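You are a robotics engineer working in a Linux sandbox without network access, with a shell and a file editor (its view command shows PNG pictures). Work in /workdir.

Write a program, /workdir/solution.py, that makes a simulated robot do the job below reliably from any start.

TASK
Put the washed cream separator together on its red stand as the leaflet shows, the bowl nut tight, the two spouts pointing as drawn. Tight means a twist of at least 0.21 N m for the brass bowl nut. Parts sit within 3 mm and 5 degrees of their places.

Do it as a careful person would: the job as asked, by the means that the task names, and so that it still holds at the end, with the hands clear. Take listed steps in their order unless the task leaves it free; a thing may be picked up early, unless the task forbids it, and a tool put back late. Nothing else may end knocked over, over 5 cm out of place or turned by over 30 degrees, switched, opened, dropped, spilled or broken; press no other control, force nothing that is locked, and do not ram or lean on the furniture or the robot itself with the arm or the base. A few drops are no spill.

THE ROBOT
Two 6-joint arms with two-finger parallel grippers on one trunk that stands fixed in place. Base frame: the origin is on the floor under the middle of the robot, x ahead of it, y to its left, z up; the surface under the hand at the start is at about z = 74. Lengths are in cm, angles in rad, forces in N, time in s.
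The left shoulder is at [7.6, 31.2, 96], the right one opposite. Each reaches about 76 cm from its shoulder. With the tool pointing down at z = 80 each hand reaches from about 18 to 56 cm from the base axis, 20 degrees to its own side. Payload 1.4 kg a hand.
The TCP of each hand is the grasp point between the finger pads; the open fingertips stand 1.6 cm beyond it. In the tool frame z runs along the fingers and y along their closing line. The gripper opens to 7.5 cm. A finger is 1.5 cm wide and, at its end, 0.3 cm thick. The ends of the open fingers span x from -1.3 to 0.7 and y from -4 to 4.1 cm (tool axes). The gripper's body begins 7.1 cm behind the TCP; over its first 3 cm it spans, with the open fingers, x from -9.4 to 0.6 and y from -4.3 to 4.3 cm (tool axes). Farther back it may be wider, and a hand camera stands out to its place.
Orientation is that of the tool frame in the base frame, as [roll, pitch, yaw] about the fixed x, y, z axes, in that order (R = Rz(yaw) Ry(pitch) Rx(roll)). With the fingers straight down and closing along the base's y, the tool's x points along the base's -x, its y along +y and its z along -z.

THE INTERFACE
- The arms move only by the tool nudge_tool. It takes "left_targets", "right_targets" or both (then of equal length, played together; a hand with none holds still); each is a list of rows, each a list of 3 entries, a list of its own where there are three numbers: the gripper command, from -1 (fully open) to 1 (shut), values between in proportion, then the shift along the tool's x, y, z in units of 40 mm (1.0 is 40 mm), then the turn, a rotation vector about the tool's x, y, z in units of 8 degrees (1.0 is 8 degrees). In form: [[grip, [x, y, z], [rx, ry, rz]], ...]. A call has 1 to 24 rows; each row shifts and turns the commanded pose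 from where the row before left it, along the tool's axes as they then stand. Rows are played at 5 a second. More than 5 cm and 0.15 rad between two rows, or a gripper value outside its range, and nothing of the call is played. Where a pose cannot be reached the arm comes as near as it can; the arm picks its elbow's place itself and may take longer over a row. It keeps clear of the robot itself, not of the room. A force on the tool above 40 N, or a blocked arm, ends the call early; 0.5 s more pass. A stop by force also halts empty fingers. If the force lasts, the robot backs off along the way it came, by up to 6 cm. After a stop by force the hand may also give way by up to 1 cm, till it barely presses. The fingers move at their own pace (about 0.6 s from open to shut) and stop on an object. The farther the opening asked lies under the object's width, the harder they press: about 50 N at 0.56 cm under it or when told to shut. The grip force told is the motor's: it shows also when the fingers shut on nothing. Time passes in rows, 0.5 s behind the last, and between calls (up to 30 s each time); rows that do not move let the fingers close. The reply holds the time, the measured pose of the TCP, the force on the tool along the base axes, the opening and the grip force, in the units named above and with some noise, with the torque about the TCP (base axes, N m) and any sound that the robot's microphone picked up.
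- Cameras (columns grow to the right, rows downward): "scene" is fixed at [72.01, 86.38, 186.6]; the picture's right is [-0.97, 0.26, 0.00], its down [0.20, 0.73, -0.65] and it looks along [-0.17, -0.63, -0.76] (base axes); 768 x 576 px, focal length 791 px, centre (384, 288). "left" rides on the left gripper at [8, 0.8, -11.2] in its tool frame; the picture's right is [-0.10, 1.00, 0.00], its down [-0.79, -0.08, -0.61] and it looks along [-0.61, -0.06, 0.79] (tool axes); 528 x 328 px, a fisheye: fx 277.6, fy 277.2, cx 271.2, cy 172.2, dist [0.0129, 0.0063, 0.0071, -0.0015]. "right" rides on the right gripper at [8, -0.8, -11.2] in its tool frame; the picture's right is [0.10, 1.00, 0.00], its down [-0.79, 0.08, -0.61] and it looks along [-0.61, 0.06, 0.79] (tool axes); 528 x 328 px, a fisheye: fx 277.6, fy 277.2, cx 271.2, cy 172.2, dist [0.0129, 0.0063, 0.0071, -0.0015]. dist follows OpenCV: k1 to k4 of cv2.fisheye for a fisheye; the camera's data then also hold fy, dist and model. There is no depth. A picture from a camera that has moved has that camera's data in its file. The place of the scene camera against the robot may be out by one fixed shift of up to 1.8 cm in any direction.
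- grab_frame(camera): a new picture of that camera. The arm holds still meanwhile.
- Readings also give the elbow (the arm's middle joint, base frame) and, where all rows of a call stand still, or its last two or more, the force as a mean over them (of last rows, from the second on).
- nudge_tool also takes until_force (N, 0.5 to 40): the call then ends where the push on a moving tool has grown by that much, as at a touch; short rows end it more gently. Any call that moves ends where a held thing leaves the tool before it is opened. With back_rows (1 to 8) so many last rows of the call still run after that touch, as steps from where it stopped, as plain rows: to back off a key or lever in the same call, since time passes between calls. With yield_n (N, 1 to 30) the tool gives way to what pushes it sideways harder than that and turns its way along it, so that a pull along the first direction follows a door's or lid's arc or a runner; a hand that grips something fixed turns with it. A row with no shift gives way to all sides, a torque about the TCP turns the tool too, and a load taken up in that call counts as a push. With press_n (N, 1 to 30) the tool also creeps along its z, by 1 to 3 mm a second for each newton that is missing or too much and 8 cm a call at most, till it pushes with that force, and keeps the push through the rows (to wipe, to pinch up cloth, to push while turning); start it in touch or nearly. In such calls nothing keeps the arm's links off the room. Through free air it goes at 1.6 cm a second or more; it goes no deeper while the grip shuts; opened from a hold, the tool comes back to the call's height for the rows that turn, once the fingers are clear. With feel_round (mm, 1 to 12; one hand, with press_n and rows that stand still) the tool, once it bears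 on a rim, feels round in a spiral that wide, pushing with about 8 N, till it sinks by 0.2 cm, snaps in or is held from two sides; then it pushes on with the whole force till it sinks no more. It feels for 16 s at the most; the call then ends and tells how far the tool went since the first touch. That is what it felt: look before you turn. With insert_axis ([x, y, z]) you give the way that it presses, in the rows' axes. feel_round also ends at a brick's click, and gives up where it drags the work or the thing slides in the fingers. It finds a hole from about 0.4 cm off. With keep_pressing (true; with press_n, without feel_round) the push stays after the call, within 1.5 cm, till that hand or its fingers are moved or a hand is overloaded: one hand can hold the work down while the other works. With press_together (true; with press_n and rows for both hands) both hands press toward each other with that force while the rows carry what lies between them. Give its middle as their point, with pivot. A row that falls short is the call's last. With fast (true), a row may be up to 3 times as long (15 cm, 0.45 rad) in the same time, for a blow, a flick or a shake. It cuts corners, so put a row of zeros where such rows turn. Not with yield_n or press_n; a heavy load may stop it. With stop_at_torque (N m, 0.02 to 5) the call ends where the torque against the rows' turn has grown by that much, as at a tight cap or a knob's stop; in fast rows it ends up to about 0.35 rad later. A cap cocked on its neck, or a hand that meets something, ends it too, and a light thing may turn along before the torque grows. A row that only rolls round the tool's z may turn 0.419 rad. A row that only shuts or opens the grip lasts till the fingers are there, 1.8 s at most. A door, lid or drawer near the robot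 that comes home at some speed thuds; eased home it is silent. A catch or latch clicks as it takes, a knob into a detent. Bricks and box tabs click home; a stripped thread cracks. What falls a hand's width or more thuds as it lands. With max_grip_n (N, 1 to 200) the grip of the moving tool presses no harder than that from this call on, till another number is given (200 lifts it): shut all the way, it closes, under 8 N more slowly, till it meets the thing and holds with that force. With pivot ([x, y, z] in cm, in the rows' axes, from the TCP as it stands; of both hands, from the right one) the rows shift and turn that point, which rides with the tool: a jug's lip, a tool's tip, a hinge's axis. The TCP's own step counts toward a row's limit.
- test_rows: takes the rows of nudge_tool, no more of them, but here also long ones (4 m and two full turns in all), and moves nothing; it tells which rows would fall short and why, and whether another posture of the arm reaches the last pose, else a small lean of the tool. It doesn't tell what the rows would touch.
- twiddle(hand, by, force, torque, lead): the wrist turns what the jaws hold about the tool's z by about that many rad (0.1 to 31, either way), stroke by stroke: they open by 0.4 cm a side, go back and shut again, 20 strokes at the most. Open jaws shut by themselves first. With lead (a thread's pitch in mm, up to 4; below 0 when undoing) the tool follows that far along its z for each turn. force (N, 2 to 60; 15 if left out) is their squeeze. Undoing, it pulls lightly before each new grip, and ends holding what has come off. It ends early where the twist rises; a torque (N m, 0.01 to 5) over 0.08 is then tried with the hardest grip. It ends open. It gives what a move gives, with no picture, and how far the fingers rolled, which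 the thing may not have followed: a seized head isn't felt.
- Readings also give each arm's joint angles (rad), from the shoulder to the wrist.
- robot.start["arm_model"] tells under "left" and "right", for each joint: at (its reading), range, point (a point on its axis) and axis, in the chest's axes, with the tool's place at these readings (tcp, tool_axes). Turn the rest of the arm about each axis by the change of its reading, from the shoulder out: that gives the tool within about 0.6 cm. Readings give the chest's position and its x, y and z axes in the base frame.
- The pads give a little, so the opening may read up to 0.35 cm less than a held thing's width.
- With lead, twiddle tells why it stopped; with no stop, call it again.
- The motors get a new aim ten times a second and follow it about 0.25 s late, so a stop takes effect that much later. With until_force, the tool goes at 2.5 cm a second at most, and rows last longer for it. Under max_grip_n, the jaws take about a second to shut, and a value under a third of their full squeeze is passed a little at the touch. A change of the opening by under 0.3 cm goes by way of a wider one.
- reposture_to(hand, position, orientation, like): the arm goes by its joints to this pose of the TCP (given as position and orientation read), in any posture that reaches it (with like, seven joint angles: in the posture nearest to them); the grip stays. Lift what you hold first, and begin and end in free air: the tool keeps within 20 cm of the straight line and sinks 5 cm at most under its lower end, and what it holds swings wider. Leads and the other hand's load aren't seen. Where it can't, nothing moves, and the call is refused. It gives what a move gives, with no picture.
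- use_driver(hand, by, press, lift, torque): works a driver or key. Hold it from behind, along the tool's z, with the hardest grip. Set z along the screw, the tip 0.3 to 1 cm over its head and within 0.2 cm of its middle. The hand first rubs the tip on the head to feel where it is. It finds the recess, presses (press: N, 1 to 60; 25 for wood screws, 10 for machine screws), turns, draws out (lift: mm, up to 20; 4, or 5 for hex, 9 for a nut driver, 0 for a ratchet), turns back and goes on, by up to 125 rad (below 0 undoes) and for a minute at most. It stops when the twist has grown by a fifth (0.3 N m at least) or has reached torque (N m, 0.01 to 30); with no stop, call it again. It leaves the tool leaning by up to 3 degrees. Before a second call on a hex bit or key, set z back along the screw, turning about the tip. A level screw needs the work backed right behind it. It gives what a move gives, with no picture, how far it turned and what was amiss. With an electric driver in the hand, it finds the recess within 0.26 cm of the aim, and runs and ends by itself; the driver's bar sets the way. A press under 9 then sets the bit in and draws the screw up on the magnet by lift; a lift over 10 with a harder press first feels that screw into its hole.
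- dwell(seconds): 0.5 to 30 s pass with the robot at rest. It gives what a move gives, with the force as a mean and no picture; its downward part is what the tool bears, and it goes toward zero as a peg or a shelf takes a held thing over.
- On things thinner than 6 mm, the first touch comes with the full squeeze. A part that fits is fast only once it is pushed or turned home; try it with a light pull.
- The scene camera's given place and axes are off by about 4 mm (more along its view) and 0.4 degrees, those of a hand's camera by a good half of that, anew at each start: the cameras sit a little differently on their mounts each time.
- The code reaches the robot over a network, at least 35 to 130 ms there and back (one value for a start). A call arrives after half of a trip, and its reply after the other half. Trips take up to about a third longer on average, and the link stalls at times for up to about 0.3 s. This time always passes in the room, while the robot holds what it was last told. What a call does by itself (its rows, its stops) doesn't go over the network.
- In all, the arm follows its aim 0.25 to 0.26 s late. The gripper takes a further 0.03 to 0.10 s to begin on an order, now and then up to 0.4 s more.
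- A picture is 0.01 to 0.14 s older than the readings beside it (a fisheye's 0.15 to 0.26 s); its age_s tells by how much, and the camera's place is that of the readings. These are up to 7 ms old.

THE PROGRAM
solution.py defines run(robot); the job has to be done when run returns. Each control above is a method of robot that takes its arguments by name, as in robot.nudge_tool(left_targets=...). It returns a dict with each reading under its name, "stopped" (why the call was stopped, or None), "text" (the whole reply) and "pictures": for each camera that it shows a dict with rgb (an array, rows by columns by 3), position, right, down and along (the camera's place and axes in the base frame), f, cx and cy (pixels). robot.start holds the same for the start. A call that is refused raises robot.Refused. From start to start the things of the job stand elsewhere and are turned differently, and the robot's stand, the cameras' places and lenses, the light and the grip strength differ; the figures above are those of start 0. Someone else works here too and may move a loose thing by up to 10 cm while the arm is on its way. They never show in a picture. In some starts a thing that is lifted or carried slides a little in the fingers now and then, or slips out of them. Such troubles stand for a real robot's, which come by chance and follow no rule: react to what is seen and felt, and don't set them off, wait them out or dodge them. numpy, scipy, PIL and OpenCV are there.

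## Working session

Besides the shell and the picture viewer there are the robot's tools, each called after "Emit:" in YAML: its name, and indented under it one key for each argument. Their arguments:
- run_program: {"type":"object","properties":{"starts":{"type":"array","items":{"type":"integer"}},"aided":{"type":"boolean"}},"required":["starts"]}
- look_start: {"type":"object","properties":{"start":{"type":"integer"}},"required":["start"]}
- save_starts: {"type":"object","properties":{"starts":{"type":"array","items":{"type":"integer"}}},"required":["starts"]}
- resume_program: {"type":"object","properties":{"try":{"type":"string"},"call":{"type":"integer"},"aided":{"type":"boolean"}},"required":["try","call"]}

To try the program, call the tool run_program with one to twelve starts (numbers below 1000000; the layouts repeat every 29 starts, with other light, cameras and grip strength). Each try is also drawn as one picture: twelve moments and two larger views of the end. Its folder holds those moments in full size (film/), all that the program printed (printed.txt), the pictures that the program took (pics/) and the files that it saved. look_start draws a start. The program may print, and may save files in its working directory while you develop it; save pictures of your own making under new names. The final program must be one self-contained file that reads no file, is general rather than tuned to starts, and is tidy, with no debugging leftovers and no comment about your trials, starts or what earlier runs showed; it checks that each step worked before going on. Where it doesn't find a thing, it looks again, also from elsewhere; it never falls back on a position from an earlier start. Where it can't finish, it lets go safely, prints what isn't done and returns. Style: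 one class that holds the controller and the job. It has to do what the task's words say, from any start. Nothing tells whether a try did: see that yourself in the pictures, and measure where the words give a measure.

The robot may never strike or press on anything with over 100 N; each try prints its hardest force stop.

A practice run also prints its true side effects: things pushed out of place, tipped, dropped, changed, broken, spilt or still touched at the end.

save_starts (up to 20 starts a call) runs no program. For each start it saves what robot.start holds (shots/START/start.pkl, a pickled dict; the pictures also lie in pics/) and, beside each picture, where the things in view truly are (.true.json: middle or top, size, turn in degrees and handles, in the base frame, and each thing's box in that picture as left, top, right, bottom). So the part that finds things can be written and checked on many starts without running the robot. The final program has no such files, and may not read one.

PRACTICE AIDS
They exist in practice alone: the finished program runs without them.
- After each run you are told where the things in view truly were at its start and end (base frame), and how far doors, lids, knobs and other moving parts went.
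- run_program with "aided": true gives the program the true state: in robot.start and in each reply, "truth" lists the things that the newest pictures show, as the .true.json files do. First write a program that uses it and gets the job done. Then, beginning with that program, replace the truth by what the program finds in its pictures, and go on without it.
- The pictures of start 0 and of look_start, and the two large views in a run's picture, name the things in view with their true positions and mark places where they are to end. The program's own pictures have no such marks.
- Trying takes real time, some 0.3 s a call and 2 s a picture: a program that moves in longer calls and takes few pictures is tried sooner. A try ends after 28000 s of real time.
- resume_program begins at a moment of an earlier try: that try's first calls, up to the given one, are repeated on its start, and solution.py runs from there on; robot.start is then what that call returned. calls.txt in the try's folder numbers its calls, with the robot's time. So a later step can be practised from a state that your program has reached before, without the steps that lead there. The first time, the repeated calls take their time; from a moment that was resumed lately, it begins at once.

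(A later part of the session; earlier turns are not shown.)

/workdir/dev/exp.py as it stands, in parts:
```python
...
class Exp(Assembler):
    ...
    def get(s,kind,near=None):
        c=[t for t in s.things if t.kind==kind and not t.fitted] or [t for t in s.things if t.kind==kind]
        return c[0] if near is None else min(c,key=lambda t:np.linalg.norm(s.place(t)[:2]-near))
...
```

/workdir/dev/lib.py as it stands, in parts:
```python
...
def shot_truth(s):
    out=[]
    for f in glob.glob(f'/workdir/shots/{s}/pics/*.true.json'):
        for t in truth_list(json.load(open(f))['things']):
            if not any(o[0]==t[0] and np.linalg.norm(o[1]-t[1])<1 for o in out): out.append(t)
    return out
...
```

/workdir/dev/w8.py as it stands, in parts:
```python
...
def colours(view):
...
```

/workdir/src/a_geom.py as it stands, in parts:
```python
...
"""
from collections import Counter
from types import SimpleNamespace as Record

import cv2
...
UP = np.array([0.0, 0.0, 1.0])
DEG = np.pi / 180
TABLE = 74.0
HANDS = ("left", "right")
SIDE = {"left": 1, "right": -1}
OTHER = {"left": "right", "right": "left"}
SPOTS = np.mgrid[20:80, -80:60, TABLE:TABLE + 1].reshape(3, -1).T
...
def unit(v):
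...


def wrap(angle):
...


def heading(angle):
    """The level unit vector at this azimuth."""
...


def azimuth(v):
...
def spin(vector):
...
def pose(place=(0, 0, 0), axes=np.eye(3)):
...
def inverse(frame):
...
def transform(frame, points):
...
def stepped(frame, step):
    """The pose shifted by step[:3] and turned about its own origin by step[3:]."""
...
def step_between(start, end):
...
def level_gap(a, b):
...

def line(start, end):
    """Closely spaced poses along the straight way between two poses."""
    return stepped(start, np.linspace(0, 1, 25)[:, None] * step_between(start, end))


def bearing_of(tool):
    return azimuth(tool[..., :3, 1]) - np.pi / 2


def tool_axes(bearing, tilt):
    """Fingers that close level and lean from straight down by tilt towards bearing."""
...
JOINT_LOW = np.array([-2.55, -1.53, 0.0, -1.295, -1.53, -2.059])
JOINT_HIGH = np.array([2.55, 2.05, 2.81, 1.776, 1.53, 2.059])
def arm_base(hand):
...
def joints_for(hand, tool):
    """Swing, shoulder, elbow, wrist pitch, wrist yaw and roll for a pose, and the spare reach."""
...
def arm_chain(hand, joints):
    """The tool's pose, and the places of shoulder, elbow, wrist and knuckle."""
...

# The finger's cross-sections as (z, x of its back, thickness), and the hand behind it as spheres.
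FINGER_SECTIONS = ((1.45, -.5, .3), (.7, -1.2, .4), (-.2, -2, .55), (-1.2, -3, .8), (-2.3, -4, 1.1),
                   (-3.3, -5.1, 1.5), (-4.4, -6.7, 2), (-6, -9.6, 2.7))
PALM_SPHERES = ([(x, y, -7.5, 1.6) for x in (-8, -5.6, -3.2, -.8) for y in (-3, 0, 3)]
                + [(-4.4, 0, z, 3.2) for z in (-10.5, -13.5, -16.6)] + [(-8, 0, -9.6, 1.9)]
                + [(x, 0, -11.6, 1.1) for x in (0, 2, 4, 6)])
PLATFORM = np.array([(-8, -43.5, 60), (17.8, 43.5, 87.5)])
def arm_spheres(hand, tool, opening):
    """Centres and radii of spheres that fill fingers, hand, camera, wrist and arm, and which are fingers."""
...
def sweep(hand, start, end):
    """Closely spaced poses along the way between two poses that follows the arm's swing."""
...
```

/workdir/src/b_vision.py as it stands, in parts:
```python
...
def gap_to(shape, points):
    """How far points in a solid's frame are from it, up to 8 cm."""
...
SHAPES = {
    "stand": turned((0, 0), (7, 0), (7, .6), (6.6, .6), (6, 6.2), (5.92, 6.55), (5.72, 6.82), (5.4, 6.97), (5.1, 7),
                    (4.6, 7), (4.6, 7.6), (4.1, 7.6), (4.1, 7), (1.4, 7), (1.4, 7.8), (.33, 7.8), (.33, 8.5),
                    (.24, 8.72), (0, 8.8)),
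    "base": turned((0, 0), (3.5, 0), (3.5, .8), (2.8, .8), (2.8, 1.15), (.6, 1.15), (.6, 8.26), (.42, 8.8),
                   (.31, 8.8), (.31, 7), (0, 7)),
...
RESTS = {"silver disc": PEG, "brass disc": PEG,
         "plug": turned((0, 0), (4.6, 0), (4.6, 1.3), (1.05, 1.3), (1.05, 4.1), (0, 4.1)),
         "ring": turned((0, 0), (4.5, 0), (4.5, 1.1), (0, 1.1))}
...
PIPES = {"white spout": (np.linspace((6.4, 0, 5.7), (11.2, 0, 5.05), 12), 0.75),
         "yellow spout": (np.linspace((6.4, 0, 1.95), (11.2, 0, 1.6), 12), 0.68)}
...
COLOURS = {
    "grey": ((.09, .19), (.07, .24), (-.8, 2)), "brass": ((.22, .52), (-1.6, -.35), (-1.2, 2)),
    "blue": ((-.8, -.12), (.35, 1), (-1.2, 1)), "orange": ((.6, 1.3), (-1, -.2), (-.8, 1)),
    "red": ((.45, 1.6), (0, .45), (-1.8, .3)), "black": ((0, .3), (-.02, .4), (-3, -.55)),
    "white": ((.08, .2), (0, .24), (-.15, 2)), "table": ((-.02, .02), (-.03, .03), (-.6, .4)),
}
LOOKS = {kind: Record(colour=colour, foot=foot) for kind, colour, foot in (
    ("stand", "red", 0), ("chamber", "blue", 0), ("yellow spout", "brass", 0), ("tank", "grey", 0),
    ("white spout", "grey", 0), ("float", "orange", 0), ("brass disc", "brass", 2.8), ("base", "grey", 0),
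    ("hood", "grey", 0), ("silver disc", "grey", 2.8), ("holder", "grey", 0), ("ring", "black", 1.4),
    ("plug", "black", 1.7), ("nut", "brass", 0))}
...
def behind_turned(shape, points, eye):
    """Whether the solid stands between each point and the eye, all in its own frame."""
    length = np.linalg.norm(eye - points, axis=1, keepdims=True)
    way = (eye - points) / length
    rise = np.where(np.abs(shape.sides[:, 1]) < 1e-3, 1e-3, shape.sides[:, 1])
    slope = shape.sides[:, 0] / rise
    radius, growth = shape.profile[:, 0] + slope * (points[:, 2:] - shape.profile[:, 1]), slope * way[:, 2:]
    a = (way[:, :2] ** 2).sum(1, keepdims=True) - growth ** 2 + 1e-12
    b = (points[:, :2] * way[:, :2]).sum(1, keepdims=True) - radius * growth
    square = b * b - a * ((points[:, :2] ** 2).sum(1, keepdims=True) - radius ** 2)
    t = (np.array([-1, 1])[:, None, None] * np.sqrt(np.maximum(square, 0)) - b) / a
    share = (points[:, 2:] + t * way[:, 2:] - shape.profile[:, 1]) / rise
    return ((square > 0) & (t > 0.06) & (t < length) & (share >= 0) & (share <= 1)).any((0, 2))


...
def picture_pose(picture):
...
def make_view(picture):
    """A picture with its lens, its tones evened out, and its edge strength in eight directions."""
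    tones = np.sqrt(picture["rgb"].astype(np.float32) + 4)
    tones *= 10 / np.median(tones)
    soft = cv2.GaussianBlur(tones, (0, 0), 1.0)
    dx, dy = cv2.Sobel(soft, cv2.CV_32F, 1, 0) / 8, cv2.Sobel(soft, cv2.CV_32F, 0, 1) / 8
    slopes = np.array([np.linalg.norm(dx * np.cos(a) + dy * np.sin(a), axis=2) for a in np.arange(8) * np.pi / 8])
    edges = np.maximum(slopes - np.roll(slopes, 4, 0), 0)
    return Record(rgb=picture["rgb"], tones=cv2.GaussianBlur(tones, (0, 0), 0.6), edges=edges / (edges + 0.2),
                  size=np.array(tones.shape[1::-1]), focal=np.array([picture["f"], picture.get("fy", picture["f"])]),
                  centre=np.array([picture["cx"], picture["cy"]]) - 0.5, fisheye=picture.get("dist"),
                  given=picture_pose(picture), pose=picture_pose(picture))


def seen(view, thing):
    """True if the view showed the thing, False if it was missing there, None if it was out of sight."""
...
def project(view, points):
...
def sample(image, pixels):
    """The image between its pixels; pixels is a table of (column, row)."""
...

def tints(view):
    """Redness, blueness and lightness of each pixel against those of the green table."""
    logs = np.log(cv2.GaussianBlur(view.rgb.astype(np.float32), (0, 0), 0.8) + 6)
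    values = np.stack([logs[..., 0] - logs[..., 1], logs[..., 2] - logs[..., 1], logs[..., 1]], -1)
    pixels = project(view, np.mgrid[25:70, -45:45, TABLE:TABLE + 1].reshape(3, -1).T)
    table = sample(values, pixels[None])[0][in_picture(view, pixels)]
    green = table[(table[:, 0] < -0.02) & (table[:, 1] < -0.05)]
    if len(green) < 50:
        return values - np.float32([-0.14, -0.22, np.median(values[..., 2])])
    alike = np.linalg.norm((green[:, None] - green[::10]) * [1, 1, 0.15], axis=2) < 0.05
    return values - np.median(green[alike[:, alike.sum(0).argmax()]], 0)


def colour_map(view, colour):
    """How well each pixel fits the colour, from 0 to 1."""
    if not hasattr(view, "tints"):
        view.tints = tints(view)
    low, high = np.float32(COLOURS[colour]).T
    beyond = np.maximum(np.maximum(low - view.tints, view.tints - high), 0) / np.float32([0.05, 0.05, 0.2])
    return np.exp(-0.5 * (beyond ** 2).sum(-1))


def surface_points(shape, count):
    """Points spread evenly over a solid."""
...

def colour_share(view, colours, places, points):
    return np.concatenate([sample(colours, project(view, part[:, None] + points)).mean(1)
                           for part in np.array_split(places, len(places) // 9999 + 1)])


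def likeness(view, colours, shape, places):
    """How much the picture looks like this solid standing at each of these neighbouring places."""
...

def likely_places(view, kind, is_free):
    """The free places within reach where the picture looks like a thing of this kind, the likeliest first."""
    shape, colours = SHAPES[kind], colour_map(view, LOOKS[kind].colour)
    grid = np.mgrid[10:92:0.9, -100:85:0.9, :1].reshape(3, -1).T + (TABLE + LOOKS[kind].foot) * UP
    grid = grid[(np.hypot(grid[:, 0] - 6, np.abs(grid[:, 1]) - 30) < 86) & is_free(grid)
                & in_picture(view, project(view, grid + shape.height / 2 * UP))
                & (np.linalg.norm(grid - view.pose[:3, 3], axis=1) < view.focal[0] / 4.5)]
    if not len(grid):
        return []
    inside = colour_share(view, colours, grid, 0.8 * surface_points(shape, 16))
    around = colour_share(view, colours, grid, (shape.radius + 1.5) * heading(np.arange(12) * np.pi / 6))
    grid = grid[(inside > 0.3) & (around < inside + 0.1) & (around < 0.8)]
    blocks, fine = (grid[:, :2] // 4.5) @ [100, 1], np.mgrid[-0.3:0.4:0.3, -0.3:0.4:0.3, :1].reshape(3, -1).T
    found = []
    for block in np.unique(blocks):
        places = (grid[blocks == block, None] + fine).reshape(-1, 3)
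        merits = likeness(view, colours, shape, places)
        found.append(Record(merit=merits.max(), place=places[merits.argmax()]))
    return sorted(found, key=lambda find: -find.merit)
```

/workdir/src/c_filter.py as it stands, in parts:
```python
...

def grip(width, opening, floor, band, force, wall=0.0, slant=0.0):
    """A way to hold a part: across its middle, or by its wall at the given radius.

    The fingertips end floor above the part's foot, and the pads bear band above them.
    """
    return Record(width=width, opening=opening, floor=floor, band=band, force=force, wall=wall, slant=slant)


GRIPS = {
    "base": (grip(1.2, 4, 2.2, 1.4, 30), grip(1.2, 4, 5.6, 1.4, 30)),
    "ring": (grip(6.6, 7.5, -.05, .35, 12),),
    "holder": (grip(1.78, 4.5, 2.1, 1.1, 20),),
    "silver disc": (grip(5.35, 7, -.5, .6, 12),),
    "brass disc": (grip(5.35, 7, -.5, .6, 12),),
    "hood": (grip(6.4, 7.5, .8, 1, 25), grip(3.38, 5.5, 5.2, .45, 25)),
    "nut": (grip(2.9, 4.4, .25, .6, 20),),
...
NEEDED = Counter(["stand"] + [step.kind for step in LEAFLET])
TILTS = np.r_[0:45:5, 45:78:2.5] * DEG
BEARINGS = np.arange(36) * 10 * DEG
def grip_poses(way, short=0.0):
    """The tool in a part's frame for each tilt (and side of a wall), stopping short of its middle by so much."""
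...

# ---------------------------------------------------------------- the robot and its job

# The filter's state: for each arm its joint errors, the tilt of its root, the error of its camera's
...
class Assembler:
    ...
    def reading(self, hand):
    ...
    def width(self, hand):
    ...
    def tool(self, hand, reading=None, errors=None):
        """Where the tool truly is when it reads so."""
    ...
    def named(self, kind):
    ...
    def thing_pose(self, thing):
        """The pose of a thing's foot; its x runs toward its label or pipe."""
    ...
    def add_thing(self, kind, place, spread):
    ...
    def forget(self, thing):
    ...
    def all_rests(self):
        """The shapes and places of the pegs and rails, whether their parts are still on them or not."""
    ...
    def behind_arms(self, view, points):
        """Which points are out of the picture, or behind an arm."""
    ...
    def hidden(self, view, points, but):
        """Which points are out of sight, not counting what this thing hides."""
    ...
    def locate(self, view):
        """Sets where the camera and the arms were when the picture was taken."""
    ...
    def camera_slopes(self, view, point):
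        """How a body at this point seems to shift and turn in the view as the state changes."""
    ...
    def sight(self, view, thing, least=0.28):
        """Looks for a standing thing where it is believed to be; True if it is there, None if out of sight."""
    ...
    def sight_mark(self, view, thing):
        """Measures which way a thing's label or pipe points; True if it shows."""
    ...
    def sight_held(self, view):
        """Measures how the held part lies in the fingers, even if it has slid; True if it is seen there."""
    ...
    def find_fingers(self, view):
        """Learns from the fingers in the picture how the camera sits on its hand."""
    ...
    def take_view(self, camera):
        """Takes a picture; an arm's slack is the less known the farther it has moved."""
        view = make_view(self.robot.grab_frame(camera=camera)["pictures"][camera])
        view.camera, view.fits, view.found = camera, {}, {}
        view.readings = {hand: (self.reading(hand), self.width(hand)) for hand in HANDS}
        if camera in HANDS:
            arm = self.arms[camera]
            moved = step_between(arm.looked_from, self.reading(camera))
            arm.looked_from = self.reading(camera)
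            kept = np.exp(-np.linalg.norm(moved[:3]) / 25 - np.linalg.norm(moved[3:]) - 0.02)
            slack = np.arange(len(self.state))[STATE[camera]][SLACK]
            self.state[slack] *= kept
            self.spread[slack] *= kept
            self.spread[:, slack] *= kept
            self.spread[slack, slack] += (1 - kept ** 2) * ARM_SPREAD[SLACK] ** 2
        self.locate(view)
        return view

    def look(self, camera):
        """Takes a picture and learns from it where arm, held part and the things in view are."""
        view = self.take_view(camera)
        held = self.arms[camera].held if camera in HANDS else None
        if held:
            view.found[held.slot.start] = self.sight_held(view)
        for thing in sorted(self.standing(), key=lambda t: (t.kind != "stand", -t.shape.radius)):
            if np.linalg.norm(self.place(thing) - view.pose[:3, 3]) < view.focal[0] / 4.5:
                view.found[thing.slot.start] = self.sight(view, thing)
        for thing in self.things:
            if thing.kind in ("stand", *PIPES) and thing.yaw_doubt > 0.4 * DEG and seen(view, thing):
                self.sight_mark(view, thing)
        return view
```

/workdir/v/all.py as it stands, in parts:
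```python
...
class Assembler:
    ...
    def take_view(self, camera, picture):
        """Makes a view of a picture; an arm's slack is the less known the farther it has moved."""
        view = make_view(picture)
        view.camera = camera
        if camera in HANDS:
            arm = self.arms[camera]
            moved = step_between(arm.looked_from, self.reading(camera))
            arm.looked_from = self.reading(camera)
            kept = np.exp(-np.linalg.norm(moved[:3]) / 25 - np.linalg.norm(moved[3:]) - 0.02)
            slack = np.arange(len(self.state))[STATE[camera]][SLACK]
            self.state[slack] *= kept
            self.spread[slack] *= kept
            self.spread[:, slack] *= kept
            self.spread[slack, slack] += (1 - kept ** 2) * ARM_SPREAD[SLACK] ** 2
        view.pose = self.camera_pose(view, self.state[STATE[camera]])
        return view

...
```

```bash
cd /workdir; cat > src/d_find.py <<'E'

    # ------------------------------------------------------------ finding things

    def discover(self, view, kind, place):
        """Adds a thing that this view shows at this place; it shares the doubt about that camera."""
        thing = self.add_thing(kind, place, (0.4, 0.4, 0.03))
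        ray = place - view.pose[:3, 3]
        slopes = (np.outer(ray / ray[2], UP) - np.eye(3)) @ self.camera_slopes(view, place)[:3]
        slopes[:, thing.slot] = np.eye(3)
        self.spread[thing.slot] = slopes @ self.spread
        self.spread[:, thing.slot] = self.spread @ slopes.T
        return thing

    def agreement(self, views, kind, place):
        """How much all the views that show this place look like a thing of this kind standing there."""
        shape, total, weight = SHAPES[kind], 0.2, 0.5
        nearby = place + np.mgrid[-0.6:0.7:0.15, -0.6:0.7:0.15, :1].reshape(3, -1).T
        for view in views:
            shown = 1 - self.hidden(view, place + surface_points(shape, 30) + 0.1 * UP, None).mean()
            sharpness = view.focal[0] / np.linalg.norm(place - view.pose[:3, 3])
            share = np.clip(4 * shown - 2.4, 0, 1) * np.clip(sharpness / 2 - 1.5, 0, 1)
            if share > 0:
                total += share * likeness(view, colour_map(view, LOOKS[kind].colour), shape, nearby).max()
                weight += share
        return total / weight

    def search(self, views, least=0.52, near=None):
        """Adds the missing things that these views show, anywhere or within reach of a shove from near."""
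        for kind, looks in LOOKS.items():
            def is_free(places):
                free = level_gap(places, places if near is None else near) < 16
                for other in self.standing():
                    free &= level_gap(places, self.place(other)) > SHAPES[kind].radius + other.shape.radius - 0.6
                return free

            missing = NEEDED[kind] - len(self.named(kind))
            if missing <= 0:
                continue
            finds = []
            for view in views:
                self.locate(view)
            for view in views:
                for foot in {looks.foot} if near is None else {looks.foot, 0}:
                    for find in likely_places(view, kind, foot, is_free)[:2 * missing + 2]:
                        if find.merit > least:
                            finds.append((self.agreement(views, kind, find.place), view, find.place))
            for merit, view, place in sorted(finds, key=lambda find: -find[0]):
                if merit > least and len(self.named(kind)) < NEEDED[kind] and is_free(place):
                    thing = self.discover(view, kind, place)
                    for other in sorted(views, key=lambda other: other is not view):
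                        self.locate(other)
                        self.examine(other, thing)

    def note_bare_table(self, view):
        pixels = project(view, SPOTS)
        green = sample(colour_map(view, "table"), pixels[None])[0] > 0.5
        self.bare_table |= green & ~self.behind_arms(view, SPOTS)

    def look_round(self, swings, reach, height):
        """Pictures from the fixed camera and from each hand at these swings."""
        views = []
        for hand in HANDS:
            for swing in swings:
                self.travel(hand, self.around(hand, swing * DEG, reach, height, 8 * DEG), rest=3)
                views.append(self.look(hand))
            self.park(hand)
        return views + [self.look("scene")]

    def survey(self):
        """Finds the stand and the parts."""
        for hand in HANDS:
            self.park(hand)
        self.search([self.look("scene")], least=0.68)
        views = self.look_round((15, -25, -60), 26, 100)
        self.search(views)
        for view in views:
            self.note_bare_table(view)

    def find_again(self, view, thing):
        """Searches for a thing that this view missed, and for any neighbours that went with it."""
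        views, near = [view, self.look("scene")], self.place(thing).copy()
        for other in self.standing():
            sightings = [seen(each, other) for each in views]
            if other is thing or (False in sightings and True not in sightings and not other.fitted):
                self.forget(other)
        self.search(views, near=near)

    def loose(self, kind):
        """The things of this kind that are still to be fitted; looks from elsewhere until there is one."""
        for lookout in (None, ((15, -25, -60), 26, 100), ((35, -5, -40), 34, 97), ((25, -15, -50), 30, 104)):
            if lookout:
                self.search(self.look_round(*lookout), least=0.48)
            things = [thing for thing in self.named(kind) if not thing.fitted]
            if things:
                return things
        raise Unfinished(f"the {kind} is nowhere to be seen")
E
cat > src/e_plan.py <<'E'

    # ------------------------------------------------------------ planning

    def gaps(self, points, but=None):
        """How far points are from the table, the things on it and their rests."""
        gaps = points[..., 2] - TABLE
        standing = [thing for thing in self.standing() if thing is not but]
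        solids = [(thing.shape, self.thing_pose(thing)) for thing in standing]
        solids += [(shape, pose(place)) for shape, place in self.all_rests()]
        for shape, frame in solids:
            middle = transform(frame, shape.height / 2 * UP)[0]
            near = ((points - middle) ** 2).sum(-1) < (np.hypot(shape.radius, shape.height / 2) + 7) ** 2
            gaps[near] = np.minimum(gaps[near], gap_to(shape, transform(inverse(frame), points[near])))
        for thing in standing:
            if thing.kind in PIPES:
                axis, radius = PIPES[thing.kind]
                gaps = np.minimum(gaps, distances(points, transform(self.thing_pose(thing), axis)).min(-1) - radius)
        return gaps

    def risk(self, hand, tools, opening, carrying=False, alone=False):
        """How close each pose comes to the arm's limits or to an obstacle: 0 is well clear, 1 just passable."""
        joints, spare = self.joints(hand, tools, rounds=4)
        margin = np.minimum(joints - JOINT_LOW, JOINT_HIGH - joints).min(-1)
        risk = np.max([closeness(margin, 0.05, 0.3), closeness(joints[..., 2], 0.33, 0.8),
                       closeness(spare, 0.4, 3)], 0)
        reachable = risk < 2
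        tools, arm, other = tools[reachable], self.arms[hand], OTHER[hand]
        centres, radii, is_finger = arm_spheres(hand, tools, opening)
        least, ample = np.where(is_finger, 0.03, 0.5), np.where(is_finger, 0.4, 2.0)
        if carrying is not False:
            least, ample = least + 0.4, ample + 2.5
        if carrying:
            load = transform(tools @ arm.hold, outer_points(arm.held.kind))
            centres = np.concatenate([centres, load], -2)
            radii, least, ample = (np.pad(v, (0, load.shape[-2]), constant_values=fill)
                                   for v, fill in ((radii, 0.2), (least, 0.4), (ample, 3)))
        outside = np.linalg.norm(np.maximum(np.maximum(PLATFORM[0] - centres, centres - PLATFORM[1]), 0), axis=-1)
        own_root = level_gap(transform(tools, np.array([8, 0, -11.6]))[..., 0, :], arm_base(hand))
        terms = [closeness(self.gaps(centres) - radii, least, ample).max(-1, initial=0),
                 closeness(outside - radii, 0, 2).max(-1, initial=0), closeness(own_root, 9, 13), risk[reachable]]
        if not alone:
            places, sizes, _ = arm_spheres(other, self.tool(other), self.width(other))
            terms.append(closeness((distances(centres, places) - sizes).min(-1) - radii, 0.5, 5).max(-1, initial=0))
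        risk[reachable] = np.max(terms, 0)
        return risk

    def station_cost(self, hand, centre, heights, turns, grips, opening):
        """What it costs to have a part at these heights over centre, for each of its turns and each grip."""
        places = np.array([(*centre[:2], height) for height in heights])
        tools = pose(places[:, None, None], spin(turns[:, None] * UP)[:, None]) @ grips
        risk = self.risk(hand, tools, opening, alone=True).max(0)
        askew = wrap(bearing_of(tools[0]) - azimuth(centre - arm_base(hand)))
        return penalty(risk) + 0.08 * askew ** 2

    def plan(self, thing, target):
        """The best hand and grip with which to take a thing to a target, and which way the hand then points."""
        place, best = self.place(thing), Record(cost=np.inf)
        turn = 0.0 if target.yaw is None else target.yaw - thing.yaw
        left_to_turn = np.abs(wrap(BEARINGS - BEARINGS[:, None]))[..., None] * (target.yaw is not None)
        for short in (0.0, 1.0, 2.0, 3.0):
            for hand, way in product(HANDS, GRIPS[thing.kind]):
                if short > way.wall / 2.5 + 0.1 or level_gap(place, arm_base(hand)) > 82:
                    continue
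                grips = grip_poses(way)
                taking = self.station_cost(hand, place, place[2] + np.array([0, lift_for(thing, way)]), BEARINGS,
                                           grip_poses(way, short), way.opening)
                putting = self.station_cost(hand, target.centre(), target.heights(), BEARINGS + turn, grips, way.opening)
                tilts = np.resize(TILTS, len(grips))
                costs = (taking[:, None] + putting + 0.4 * (tilts - 30 * DEG) ** 2 + 0.5 * short + way.dislike
                         + 0.5 * (left_to_turn > 0.01) + 0.6 * left_to_turn)
                bearing, _, index = np.unravel_index(costs.argmin(), costs.shape)
                if costs.min() < best.cost:
                    best = Record(cost=costs.min(), hand=hand, thing=thing, way=way, bearing=BEARINGS[bearing],
                                  approach=grip_poses(way, short)[index], grip=grips[index])
            if best.cost < 2:
                break
        return best

    def best_yaw(self, hand, target):
        """The yaw at which the part, as it lies in the fingers, is best put down, and what that costs."""
        arm = self.arms[hand]
        offsets = np.arange(-180, 180, 5) * DEG
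        costs = self.station_cost(hand, target.centre(), target.heights(), offsets + (target.yaw or 0),
                                  inverse(arm.hold)[None], arm.way.opening)[:, 0]
        wishes = (target.yaw is not None) * (0.8 * (np.abs(offsets) > 0.01) + 0.6 * np.abs(offsets))
        best = np.argmin(costs + wishes)
        return offsets[best] + (target.yaw or 0), costs[best]

    def route(self, hand, start, goal):
        """The legs of the safest short way between two poses, and its highest risk."""
        base, top = arm_base(hand), max(start[2, 3], goal[2, 3])

        def drawn_in(end, height, back):
            out = (end[:3, 3] - base) * [1, 1, 0]
            back = np.clip(np.linalg.norm(out) - 30, 0, back)
            return pose((height - end[2, 3]) * UP - back * unit(out)) @ end

        routes = []
        for rise, back, upright in product((0, 3, 6, 10, 15), (0, 5, 12, 25, 99), (False, True)):
            first, last = drawn_in(start, top + rise, back), drawn_in(goal, top + rise, back)
            over_start, over_goal = (drawn_in(end, top + rise if upright else end[2, 3], 0) for end in (start, goal))
            middle = sweep(hand, first, last) if back == 99 else line(first, last)
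            legs = [line(start, over_start), line(over_start, first), middle, line(last, over_goal), line(over_goal, goal)]
            routes.append([leg for leg in legs if leg_length(leg) > 0.01] or [middle])
        best = Record(cost=np.inf)
        for legs in sorted(routes, key=lambda legs: sum(map(leg_length, legs))):
            lengths = np.array([leg_length(leg) for leg in legs])
            if 0.05 * lengths.sum() > best.cost:
                break
            risks = self.risk(hand, np.array(legs), self.width(hand), carrying=self.arms[hand].held and True)
            cost = lengths @ (0.05 + penalty(risks).mean(1))
            if cost < best.cost:
                best = Record(cost=cost, legs=legs, risk=risks.max())
        return best
E
python - <<'E'
import re
p='/workdir/src/a_geom.py'; s=open(p).read()
s=s.replace("from collections import Counter\n","from collections import Counter\nfrom itertools import product\n")
s=s.replace('''def line(start, end):''','''def distances(points, others):
    """The distance from each point to each of the others."""
    squares = (points ** 2).sum(-1)[..., None] + (others ** 2).sum(-1) - 2 * points @ others.T
    return np.sqrt(np.maximum(squares, 0))


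def line(start, end):''')
s=s.replace('''def bearing_of(tool):''','''def leg_length(leg):
    """The length of a way, with a turn of one radian counting as 12 cm."""
    steps = step_between(leg[:-1], leg[1:])
    return np.linalg.norm(steps * [1, 1, 1, 12, 12, 12], axis=1).sum()


def bearing_of(tool):''')
s=s.replace("share\n\n\n\n# The finger","share\n\n\n# The finger")
s+='''

def closeness(gap, least, ample):
    """0 for an ample gap, 1 for the least one that will do, and more below that."""
    return np.maximum((ample - gap) / (ample - least), 0)


def penalty(risk):
    return risk ** 2 + 20 * np.maximum(risk - 1, 0)
'''
open(p,'w').write(s)
p='/workdir/src/b_vision.py'; s=open(p).read()
s=s.replace("step)\n\n\n\ndef tints","step)\n\n\ndef tints")
s=s.replace("def likely_places(view, kind, is_free):","def likely_places(view, kind, foot, is_free):").replace("(TABLE + LOOKS[kind].foot) * UP","(TABLE + foot) * UP")
s=s.replace('''def colour_share(''','''def outer_points(kind):
    """Points over a part, its rims and its pipe."""
    shape = SHAPES[kind]
    rims = [radius * heading(np.arange(12) * np.pi / 6) + height * UP
            for radius, height in shape.profile[[1, shape.profile[:, 0].argmax()]]]
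    return np.vstack([surface_points(shape, 30), *rims, *PIPES.get(kind, ())[:1]])


def colour_share(''')
s=s.replace('''    if not hasattr(view, "tints"):
        view.tints = tints(view)
    low, high = np.float32(COLOURS[colour]).T
    beyond = np.maximum(np.maximum(low - view.tints, view.tints - high), 0) / np.float32([0.05, 0.05, 0.2])
    return np.exp(-0.5 * (beyond ** 2).sum(-1))''','''    if not view.colours:
        view.tints = tints(view)
    if colour not in view.colours:
        low, high = np.float32(COLOURS[colour]).T
        beyond = np.maximum(np.maximum(low - view.tints, view.tints - high), 0) / np.float32([0.05, 0.05, 0.2])
        view.colours[colour] = np.exp(-0.5 * (beyond ** 2).sum(-1))
    return view.colours[colour]''')
s=s.replace("given=picture_pose(picture), pose=picture_pose(picture))","given=picture_pose(picture), pose=picture_pose(picture), colours={}, fits={}, found={})")
# eye may be one point or one per point
s=s.replace("    length = np.linalg.norm(eye - points, axis=1, keepdims=True)\n    way = (eye - points) / length","    length = np.linalg.norm(eye - points, axis=1, keepdims=True)\n    way = (eye - points) / length")
open(p,'w').write(s)
p='/workdir/src/c_filter.py'; s=open(p).read()
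s=s.replace("def grip(width, opening, floor, band, force, wall=0.0, slant=0.0):","def grip(width, opening, floor, band, force, wall=0.0, slant=0.0, dislike=0.0):")
s=s.replace("    return Record(width=width, opening=opening, floor=floor, band=band, force=force, wall=wall, slant=slant)","    return Record(width=width, opening=opening, floor=floor, band=band, force=force, wall=wall, slant=slant,\n                  dislike=dislike)")
s=s.replace("grip(3.38, 5.5, 5.2, .45, 25))","grip(3.38, 5.5, 5.2, .45, 25, dislike=0.3))")
s=s.replace('''# ---------------------------------------------------------------- the robot and its job
''','''def lift_for(thing, way):
    """How far the hand rises for its fingers to clear a thing, or for the thing to clear its rest."""
    rest = TABLE + RESTS[thing.kind].height - LOOKS[thing.kind].foot - TABLE if thing.resting else 0
    return max(thing.shape.height - way.floor, rest) + 1


class Mishap(Exception):
    """A step went wrong and has to be tried again."""


class Unfinished(Exception):
    """The job cannot be finished."""


# ---------------------------------------------------------------- the robot and its job
''').replace("TABLE + RESTS[thing.kind].height - LOOKS[thing.kind].foot - TABLE","RESTS[thing.kind].height - LOOKS[thing.kind].foot")
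s=s.replace("        view.camera, view.fits, view.found = camera, {}, {}\n","        view.camera = camera\n")
i=s.index("    def look(self, camera):")
s=s[:i]+'''    def examine(self, view, thing):
        """Measures a standing thing's place and, if it has one, its direction."""
        if np.linalg.norm(self.place(thing) - view.pose[:3, 3]) < view.focal[0] / 4.2:
            view.found[thing.slot.start] = self.sight(view, thing)
            if seen(view, thing) and thing.kind in ("stand", *PIPES) and thing.yaw_doubt > 0.4 * DEG:
                self.sight_mark(view, thing)

    def look(self, camera):
        """Takes a picture and learns from it where arm, held part and the things in view are."""
        view = self.take_view(camera)
        held = self.arms[camera].held if camera in HANDS else None
        if held:
            view.found[held.slot.start] = self.sight_held(view)
        elif camera in HANDS and self.width(camera) > 7.3:
            self.find_fingers(view)
        for thing in sorted(self.standing(), key=lambda t: (t.kind != "stand", -t.shape.radius)):
            self.examine(view, thing)
        if held and held.kind in PIPES and seen(view, held):
            self.sight_mark(view, held)
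        return view
'''
open(p,'w').write(s)
E
cat > src/f_motion.py <<'E'

    # ------------------------------------------------------------ moving

    def play(self, hand, rows, **guards):
        """Plays rows; True if all of them ran."""
        arm = self.arms[hand]
        for first in range(0, len(rows), 24):
            self.readings = self.robot.nudge_tool(**{hand + "_targets": rows[first:first + 24]}, **guards)
            short = any(words in self.readings["text"] for words in ("out of reach", "would meet"))
            if self.readings["stopped"] or short:
                arm.aim, arm.lead = self.reading(hand), np.zeros(6)
                return False
        return True

    def move(self, hand, *legs, pace=3.0, rest=1, lead="none", **guards):
        """Takes the tool along these legs at pace cm a row; a single pose is reached in a straight line.

        The soft arm trails its command. lead says how far the command is to stay ahead of it:
        "none", "same" as in the last move, or "now" for as far as it is at present.
        """
        arm = self.arms[hand]
        start, rows = self.tool(hand, arm.aim), []
        if lead != "same":
            arm.lead = step_between(self.tool(hand), start) * (lead == "now")
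        for leg in legs:
            path = line(start, stepped(leg, arm.lead)) if leg.ndim == 2 else stepped(leg, arm.lead)
            steps = step_between(path[:-1], path[1:])
            offsets = joints_for(hand, path)[0] - self.joints(hand, path)[0]
            # The arm's error follows a change of posture slowly, so such a change gets more rows.
            effort = np.max([np.abs(np.diff(offsets, axis=0)).max(1) / 0.016,
                             np.linalg.norm(steps[:, :3], axis=1) / pace,
                             np.linalg.norm(steps[:, 3:], axis=1) / 0.12 + 1e-4], 0)
            effort = np.r_[0, np.cumsum(effort)]
            marks = np.interp(np.linspace(0, effort[-1], int(effort[-1] + 2))[1:], effort, np.arange(len(path)))
            index = np.minimum(marks.astype(int), len(steps) - 1)
            poses = stepped(path[index], (marks - index)[:, None] * steps[index])
            for aim in arm_chain(hand, self.joints(hand, poses)[0])[0]:
                row = step_between(np.eye(4), inverse(arm.aim) @ aim)
                parts = int(max(np.linalg.norm(row[:3]) / 4.8, np.linalg.norm(row[3:]) / 0.145)) + 1
                for aim in stepped(arm.aim, np.linspace(0, 1, parts + 1)[1:, None] * step_between(arm.aim, aim)):
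                    row = step_between(np.eye(4), inverse(arm.aim) @ aim)
                    rows.append([arm.grip, (row[:3] / 4).tolist(), (row[3:] / (8 * DEG)).tolist()])
                    arm.aim = aim
            start = path[-1]
        return self.play(hand, rows + [[arm.grip, [0, 0, 0], [0, 0, 0]]] * rest, **guards)

    def miss(self, hand, goal):
        return step_between(self.tool(hand), goal)

    def settle(self, hand, goal, tolerance=0.07, rounds=4):
        """Corrects the tool's pose until it is this close to the goal."""
        for _ in range(rounds):
            if np.linalg.norm(self.miss(hand, goal) * [1, 1, 0.5, 4, 4, 2]) < tolerance:
                return
            self.move(hand, goal, pace=0.5, lead="now")

    def travel(self, hand, goal, rest=2):
        """Takes the tool round all known obstacles to the goal."""
        route = self.route(hand, self.tool(hand, self.arms[hand].aim), goal)
        if not self.move(hand, *route.legs, rest=rest):
            raise Mishap(f"the {hand} arm stopped on its way")

    def open_to(self, hand, width):
        self.arms[hand].grip = float(np.clip(1 - width / 3.75, -1, 1))
        self.play(hand, [[self.arms[hand].grip, [0, 0, 0], [0, 0, 0]]])

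    def shut(self, hand, force):
        self.arms[hand].grip = 1.0
        self.play(hand, [[1.0, [0, 0, 0], [0, 0, 0]]] * 2, max_grip_n=force)

    def around(self, hand, swing, reach, height, tilt):
        """A tool pose in the arm's own plane; swing counts outward from straight ahead."""
        place = arm_base(hand) * [1, 1, 0] + reach * heading(swing * SIDE[hand]) + height * UP
        return pose(place, tool_axes(swing * SIDE[hand], tilt))

    def park(self, hand):
        goal = self.around(hand, 65 * DEG, 26, 100, 8 * DEG)
        if np.linalg.norm(self.miss(hand, goal)[:3]) > 4:
            self.arms[hand].grip = -1.0
            self.travel(hand, goal)
E
cat > dev/p0.py <<'E'
from lib import *
# complete layouts: truth plus stand, plug, nut, label from the detector
class R: pass
out={}
for s in range(29):
    S=pickle.load(open(f'../shots/{s}/start.pkl','rb')); T=shot_truth(s)
    print(s,len(T),np.round(S['left_position']),np.round(S['right_position']),np.round(S['left_orientation'],1),np.round(S['right_orientation'],1),[k for k in NEEDED if NEEDED[k]>sum(t[0]==k for t in T) and k not in('stand','plug','nut')])
E
cd dev; python p0.py
```

```text
0 16 [25. 48. 99.] [ 26.  -9. 102.] [ 3.1 -0.  -3.1] [-3.1  0.  -3.1] []
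1 16 [35. 24. 99.] [ 29. -41.  99.] [3.1 0.  3.1] [-3.1 -0.   3.1] []
2 16 [29. 42. 99.] [ 32. -24.  99.] [ 3.1 -0.  -3.1] [ 3.1  0.  -3.1] []
3 16 [34. 30. 99.] [ 30. -40.  99.] [-3.1  0.   3.1] [-3.1 -0.   3.1] []
4 16 [30. 15. 99.] [ 27. -44.  99.] [3.1 0.  3.1] [-3.1 -0.   3.1] []
5 16 [ 28.  19. 103.] [26. -8. 99.] [ 3.1 -0.   3.1] [-3.1  0.  -3.1] []
6 16 [21. 51. 99.] [ 29. -40.  99.] [ 3.1 -0.  -3.1] [-3.1 -0.   3.1] []
7 16 [28. 43. 99.] [ 29. -16.  99.] [ 3.1 -0.  -3.1] [-3.1  0.  -3.1] []
8 16 [ 21.  51. 102.] [ 30. -40.  99.] [ 3.1 -0.  -3.1] [-3.1 -0.   3.1] []
9 16 [26.  8. 99.] [ 25. -47.  99.] [3.1 0.  3.1] [-3.1  0.   3.1] []
10 16 [33. 22. 99.] [ 30. -39.  99.] [3.1 0.  3.1] [-3.1 -0.   3.1] []
11 16 [33. 22. 99.] [ 29. -42.  99.] [-3.1  0.   3.1] [-3.1 -0.   3.1] []
12 16 [21. 51. 99.] [27. -1. 99.] [ 3.1 -0.  -3.1] [ 3.1  0.  -3.1] []
13 16 [22. 51. 99.] [ 30. -41.  99.] [ 3.1 -0.  -3.1] [-3.1  0.   3.1] []
14 16 [26.  8. 99.] [ 30. -14. 102.] [3.1 0.  3.1] [ 3.1  0.  -3.1] []
15 16 [31. 24. 99.] [ 27.  -4. 100.] [3.1 0.  3.1] [ 3.1 -0.  -3.1] []
16 16 [33. 21. 99.] [27. -6. 99.] [-3.1  0.   3.1] [ 3.1  0.  -3.1] []
17 16 [31. 24. 99.] [26. -7. 99.] [3.1 0.  3.1] [ 3.1 -0.  -3.1] []
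18 16 [27. -1. 99.] [ 26. -37. 103.] [3.1 0.  3.1] [-3.1  0.  -3.1] []
19 16 [33. 21. 99.] [27. -4. 99.] [3.1 0.  3.1] [ 3.1  0.  -3.1] []
20 16 [33. 22. 99.] [27. -3. 99.] [-3.1  0.   3.1] [ 3.1 -0.  -3.1] []
21 16 [32. 23. 99.] [ 30. -40.  99.] [-3.1 -0.   3.1] [-3.1 -0.   3.1] []
22 16 [26.  7. 99.] [ 30. -15.  99.] [3.1 0.  3.1] [ 3.1  0.  -3.1] []
23 16 [32. 23. 99.] [26. -9. 99.] [3.1 0.  3.1] [-3.1  0.  -3.1] []
24 16 [ 31.  25. 103.] [27. -4. 99.] [3.1 0.  3.1] [ 3.1  0.  -3.1] []
25 16 [33. 21. 99.] [ 28. -44.  99.] [-3.1  0.   3.1] [-3.1 -0.   3.1] []
26 16 [31. 30. 99.] [ 27. -36.  99.] [-3.1  0.   3.1] [ 3.1  0.  -3.1] []
27 16 [33. 22. 99.] [ 30. -40.  99.] [3.1 0.  3.1] [-3.1 -0.   3.1] []
28 16 [23. 49. 99.] [ 28. -42.  99.] [ 3.1 -0.  -3.1] [-3.1 -0.   3.1] []
```

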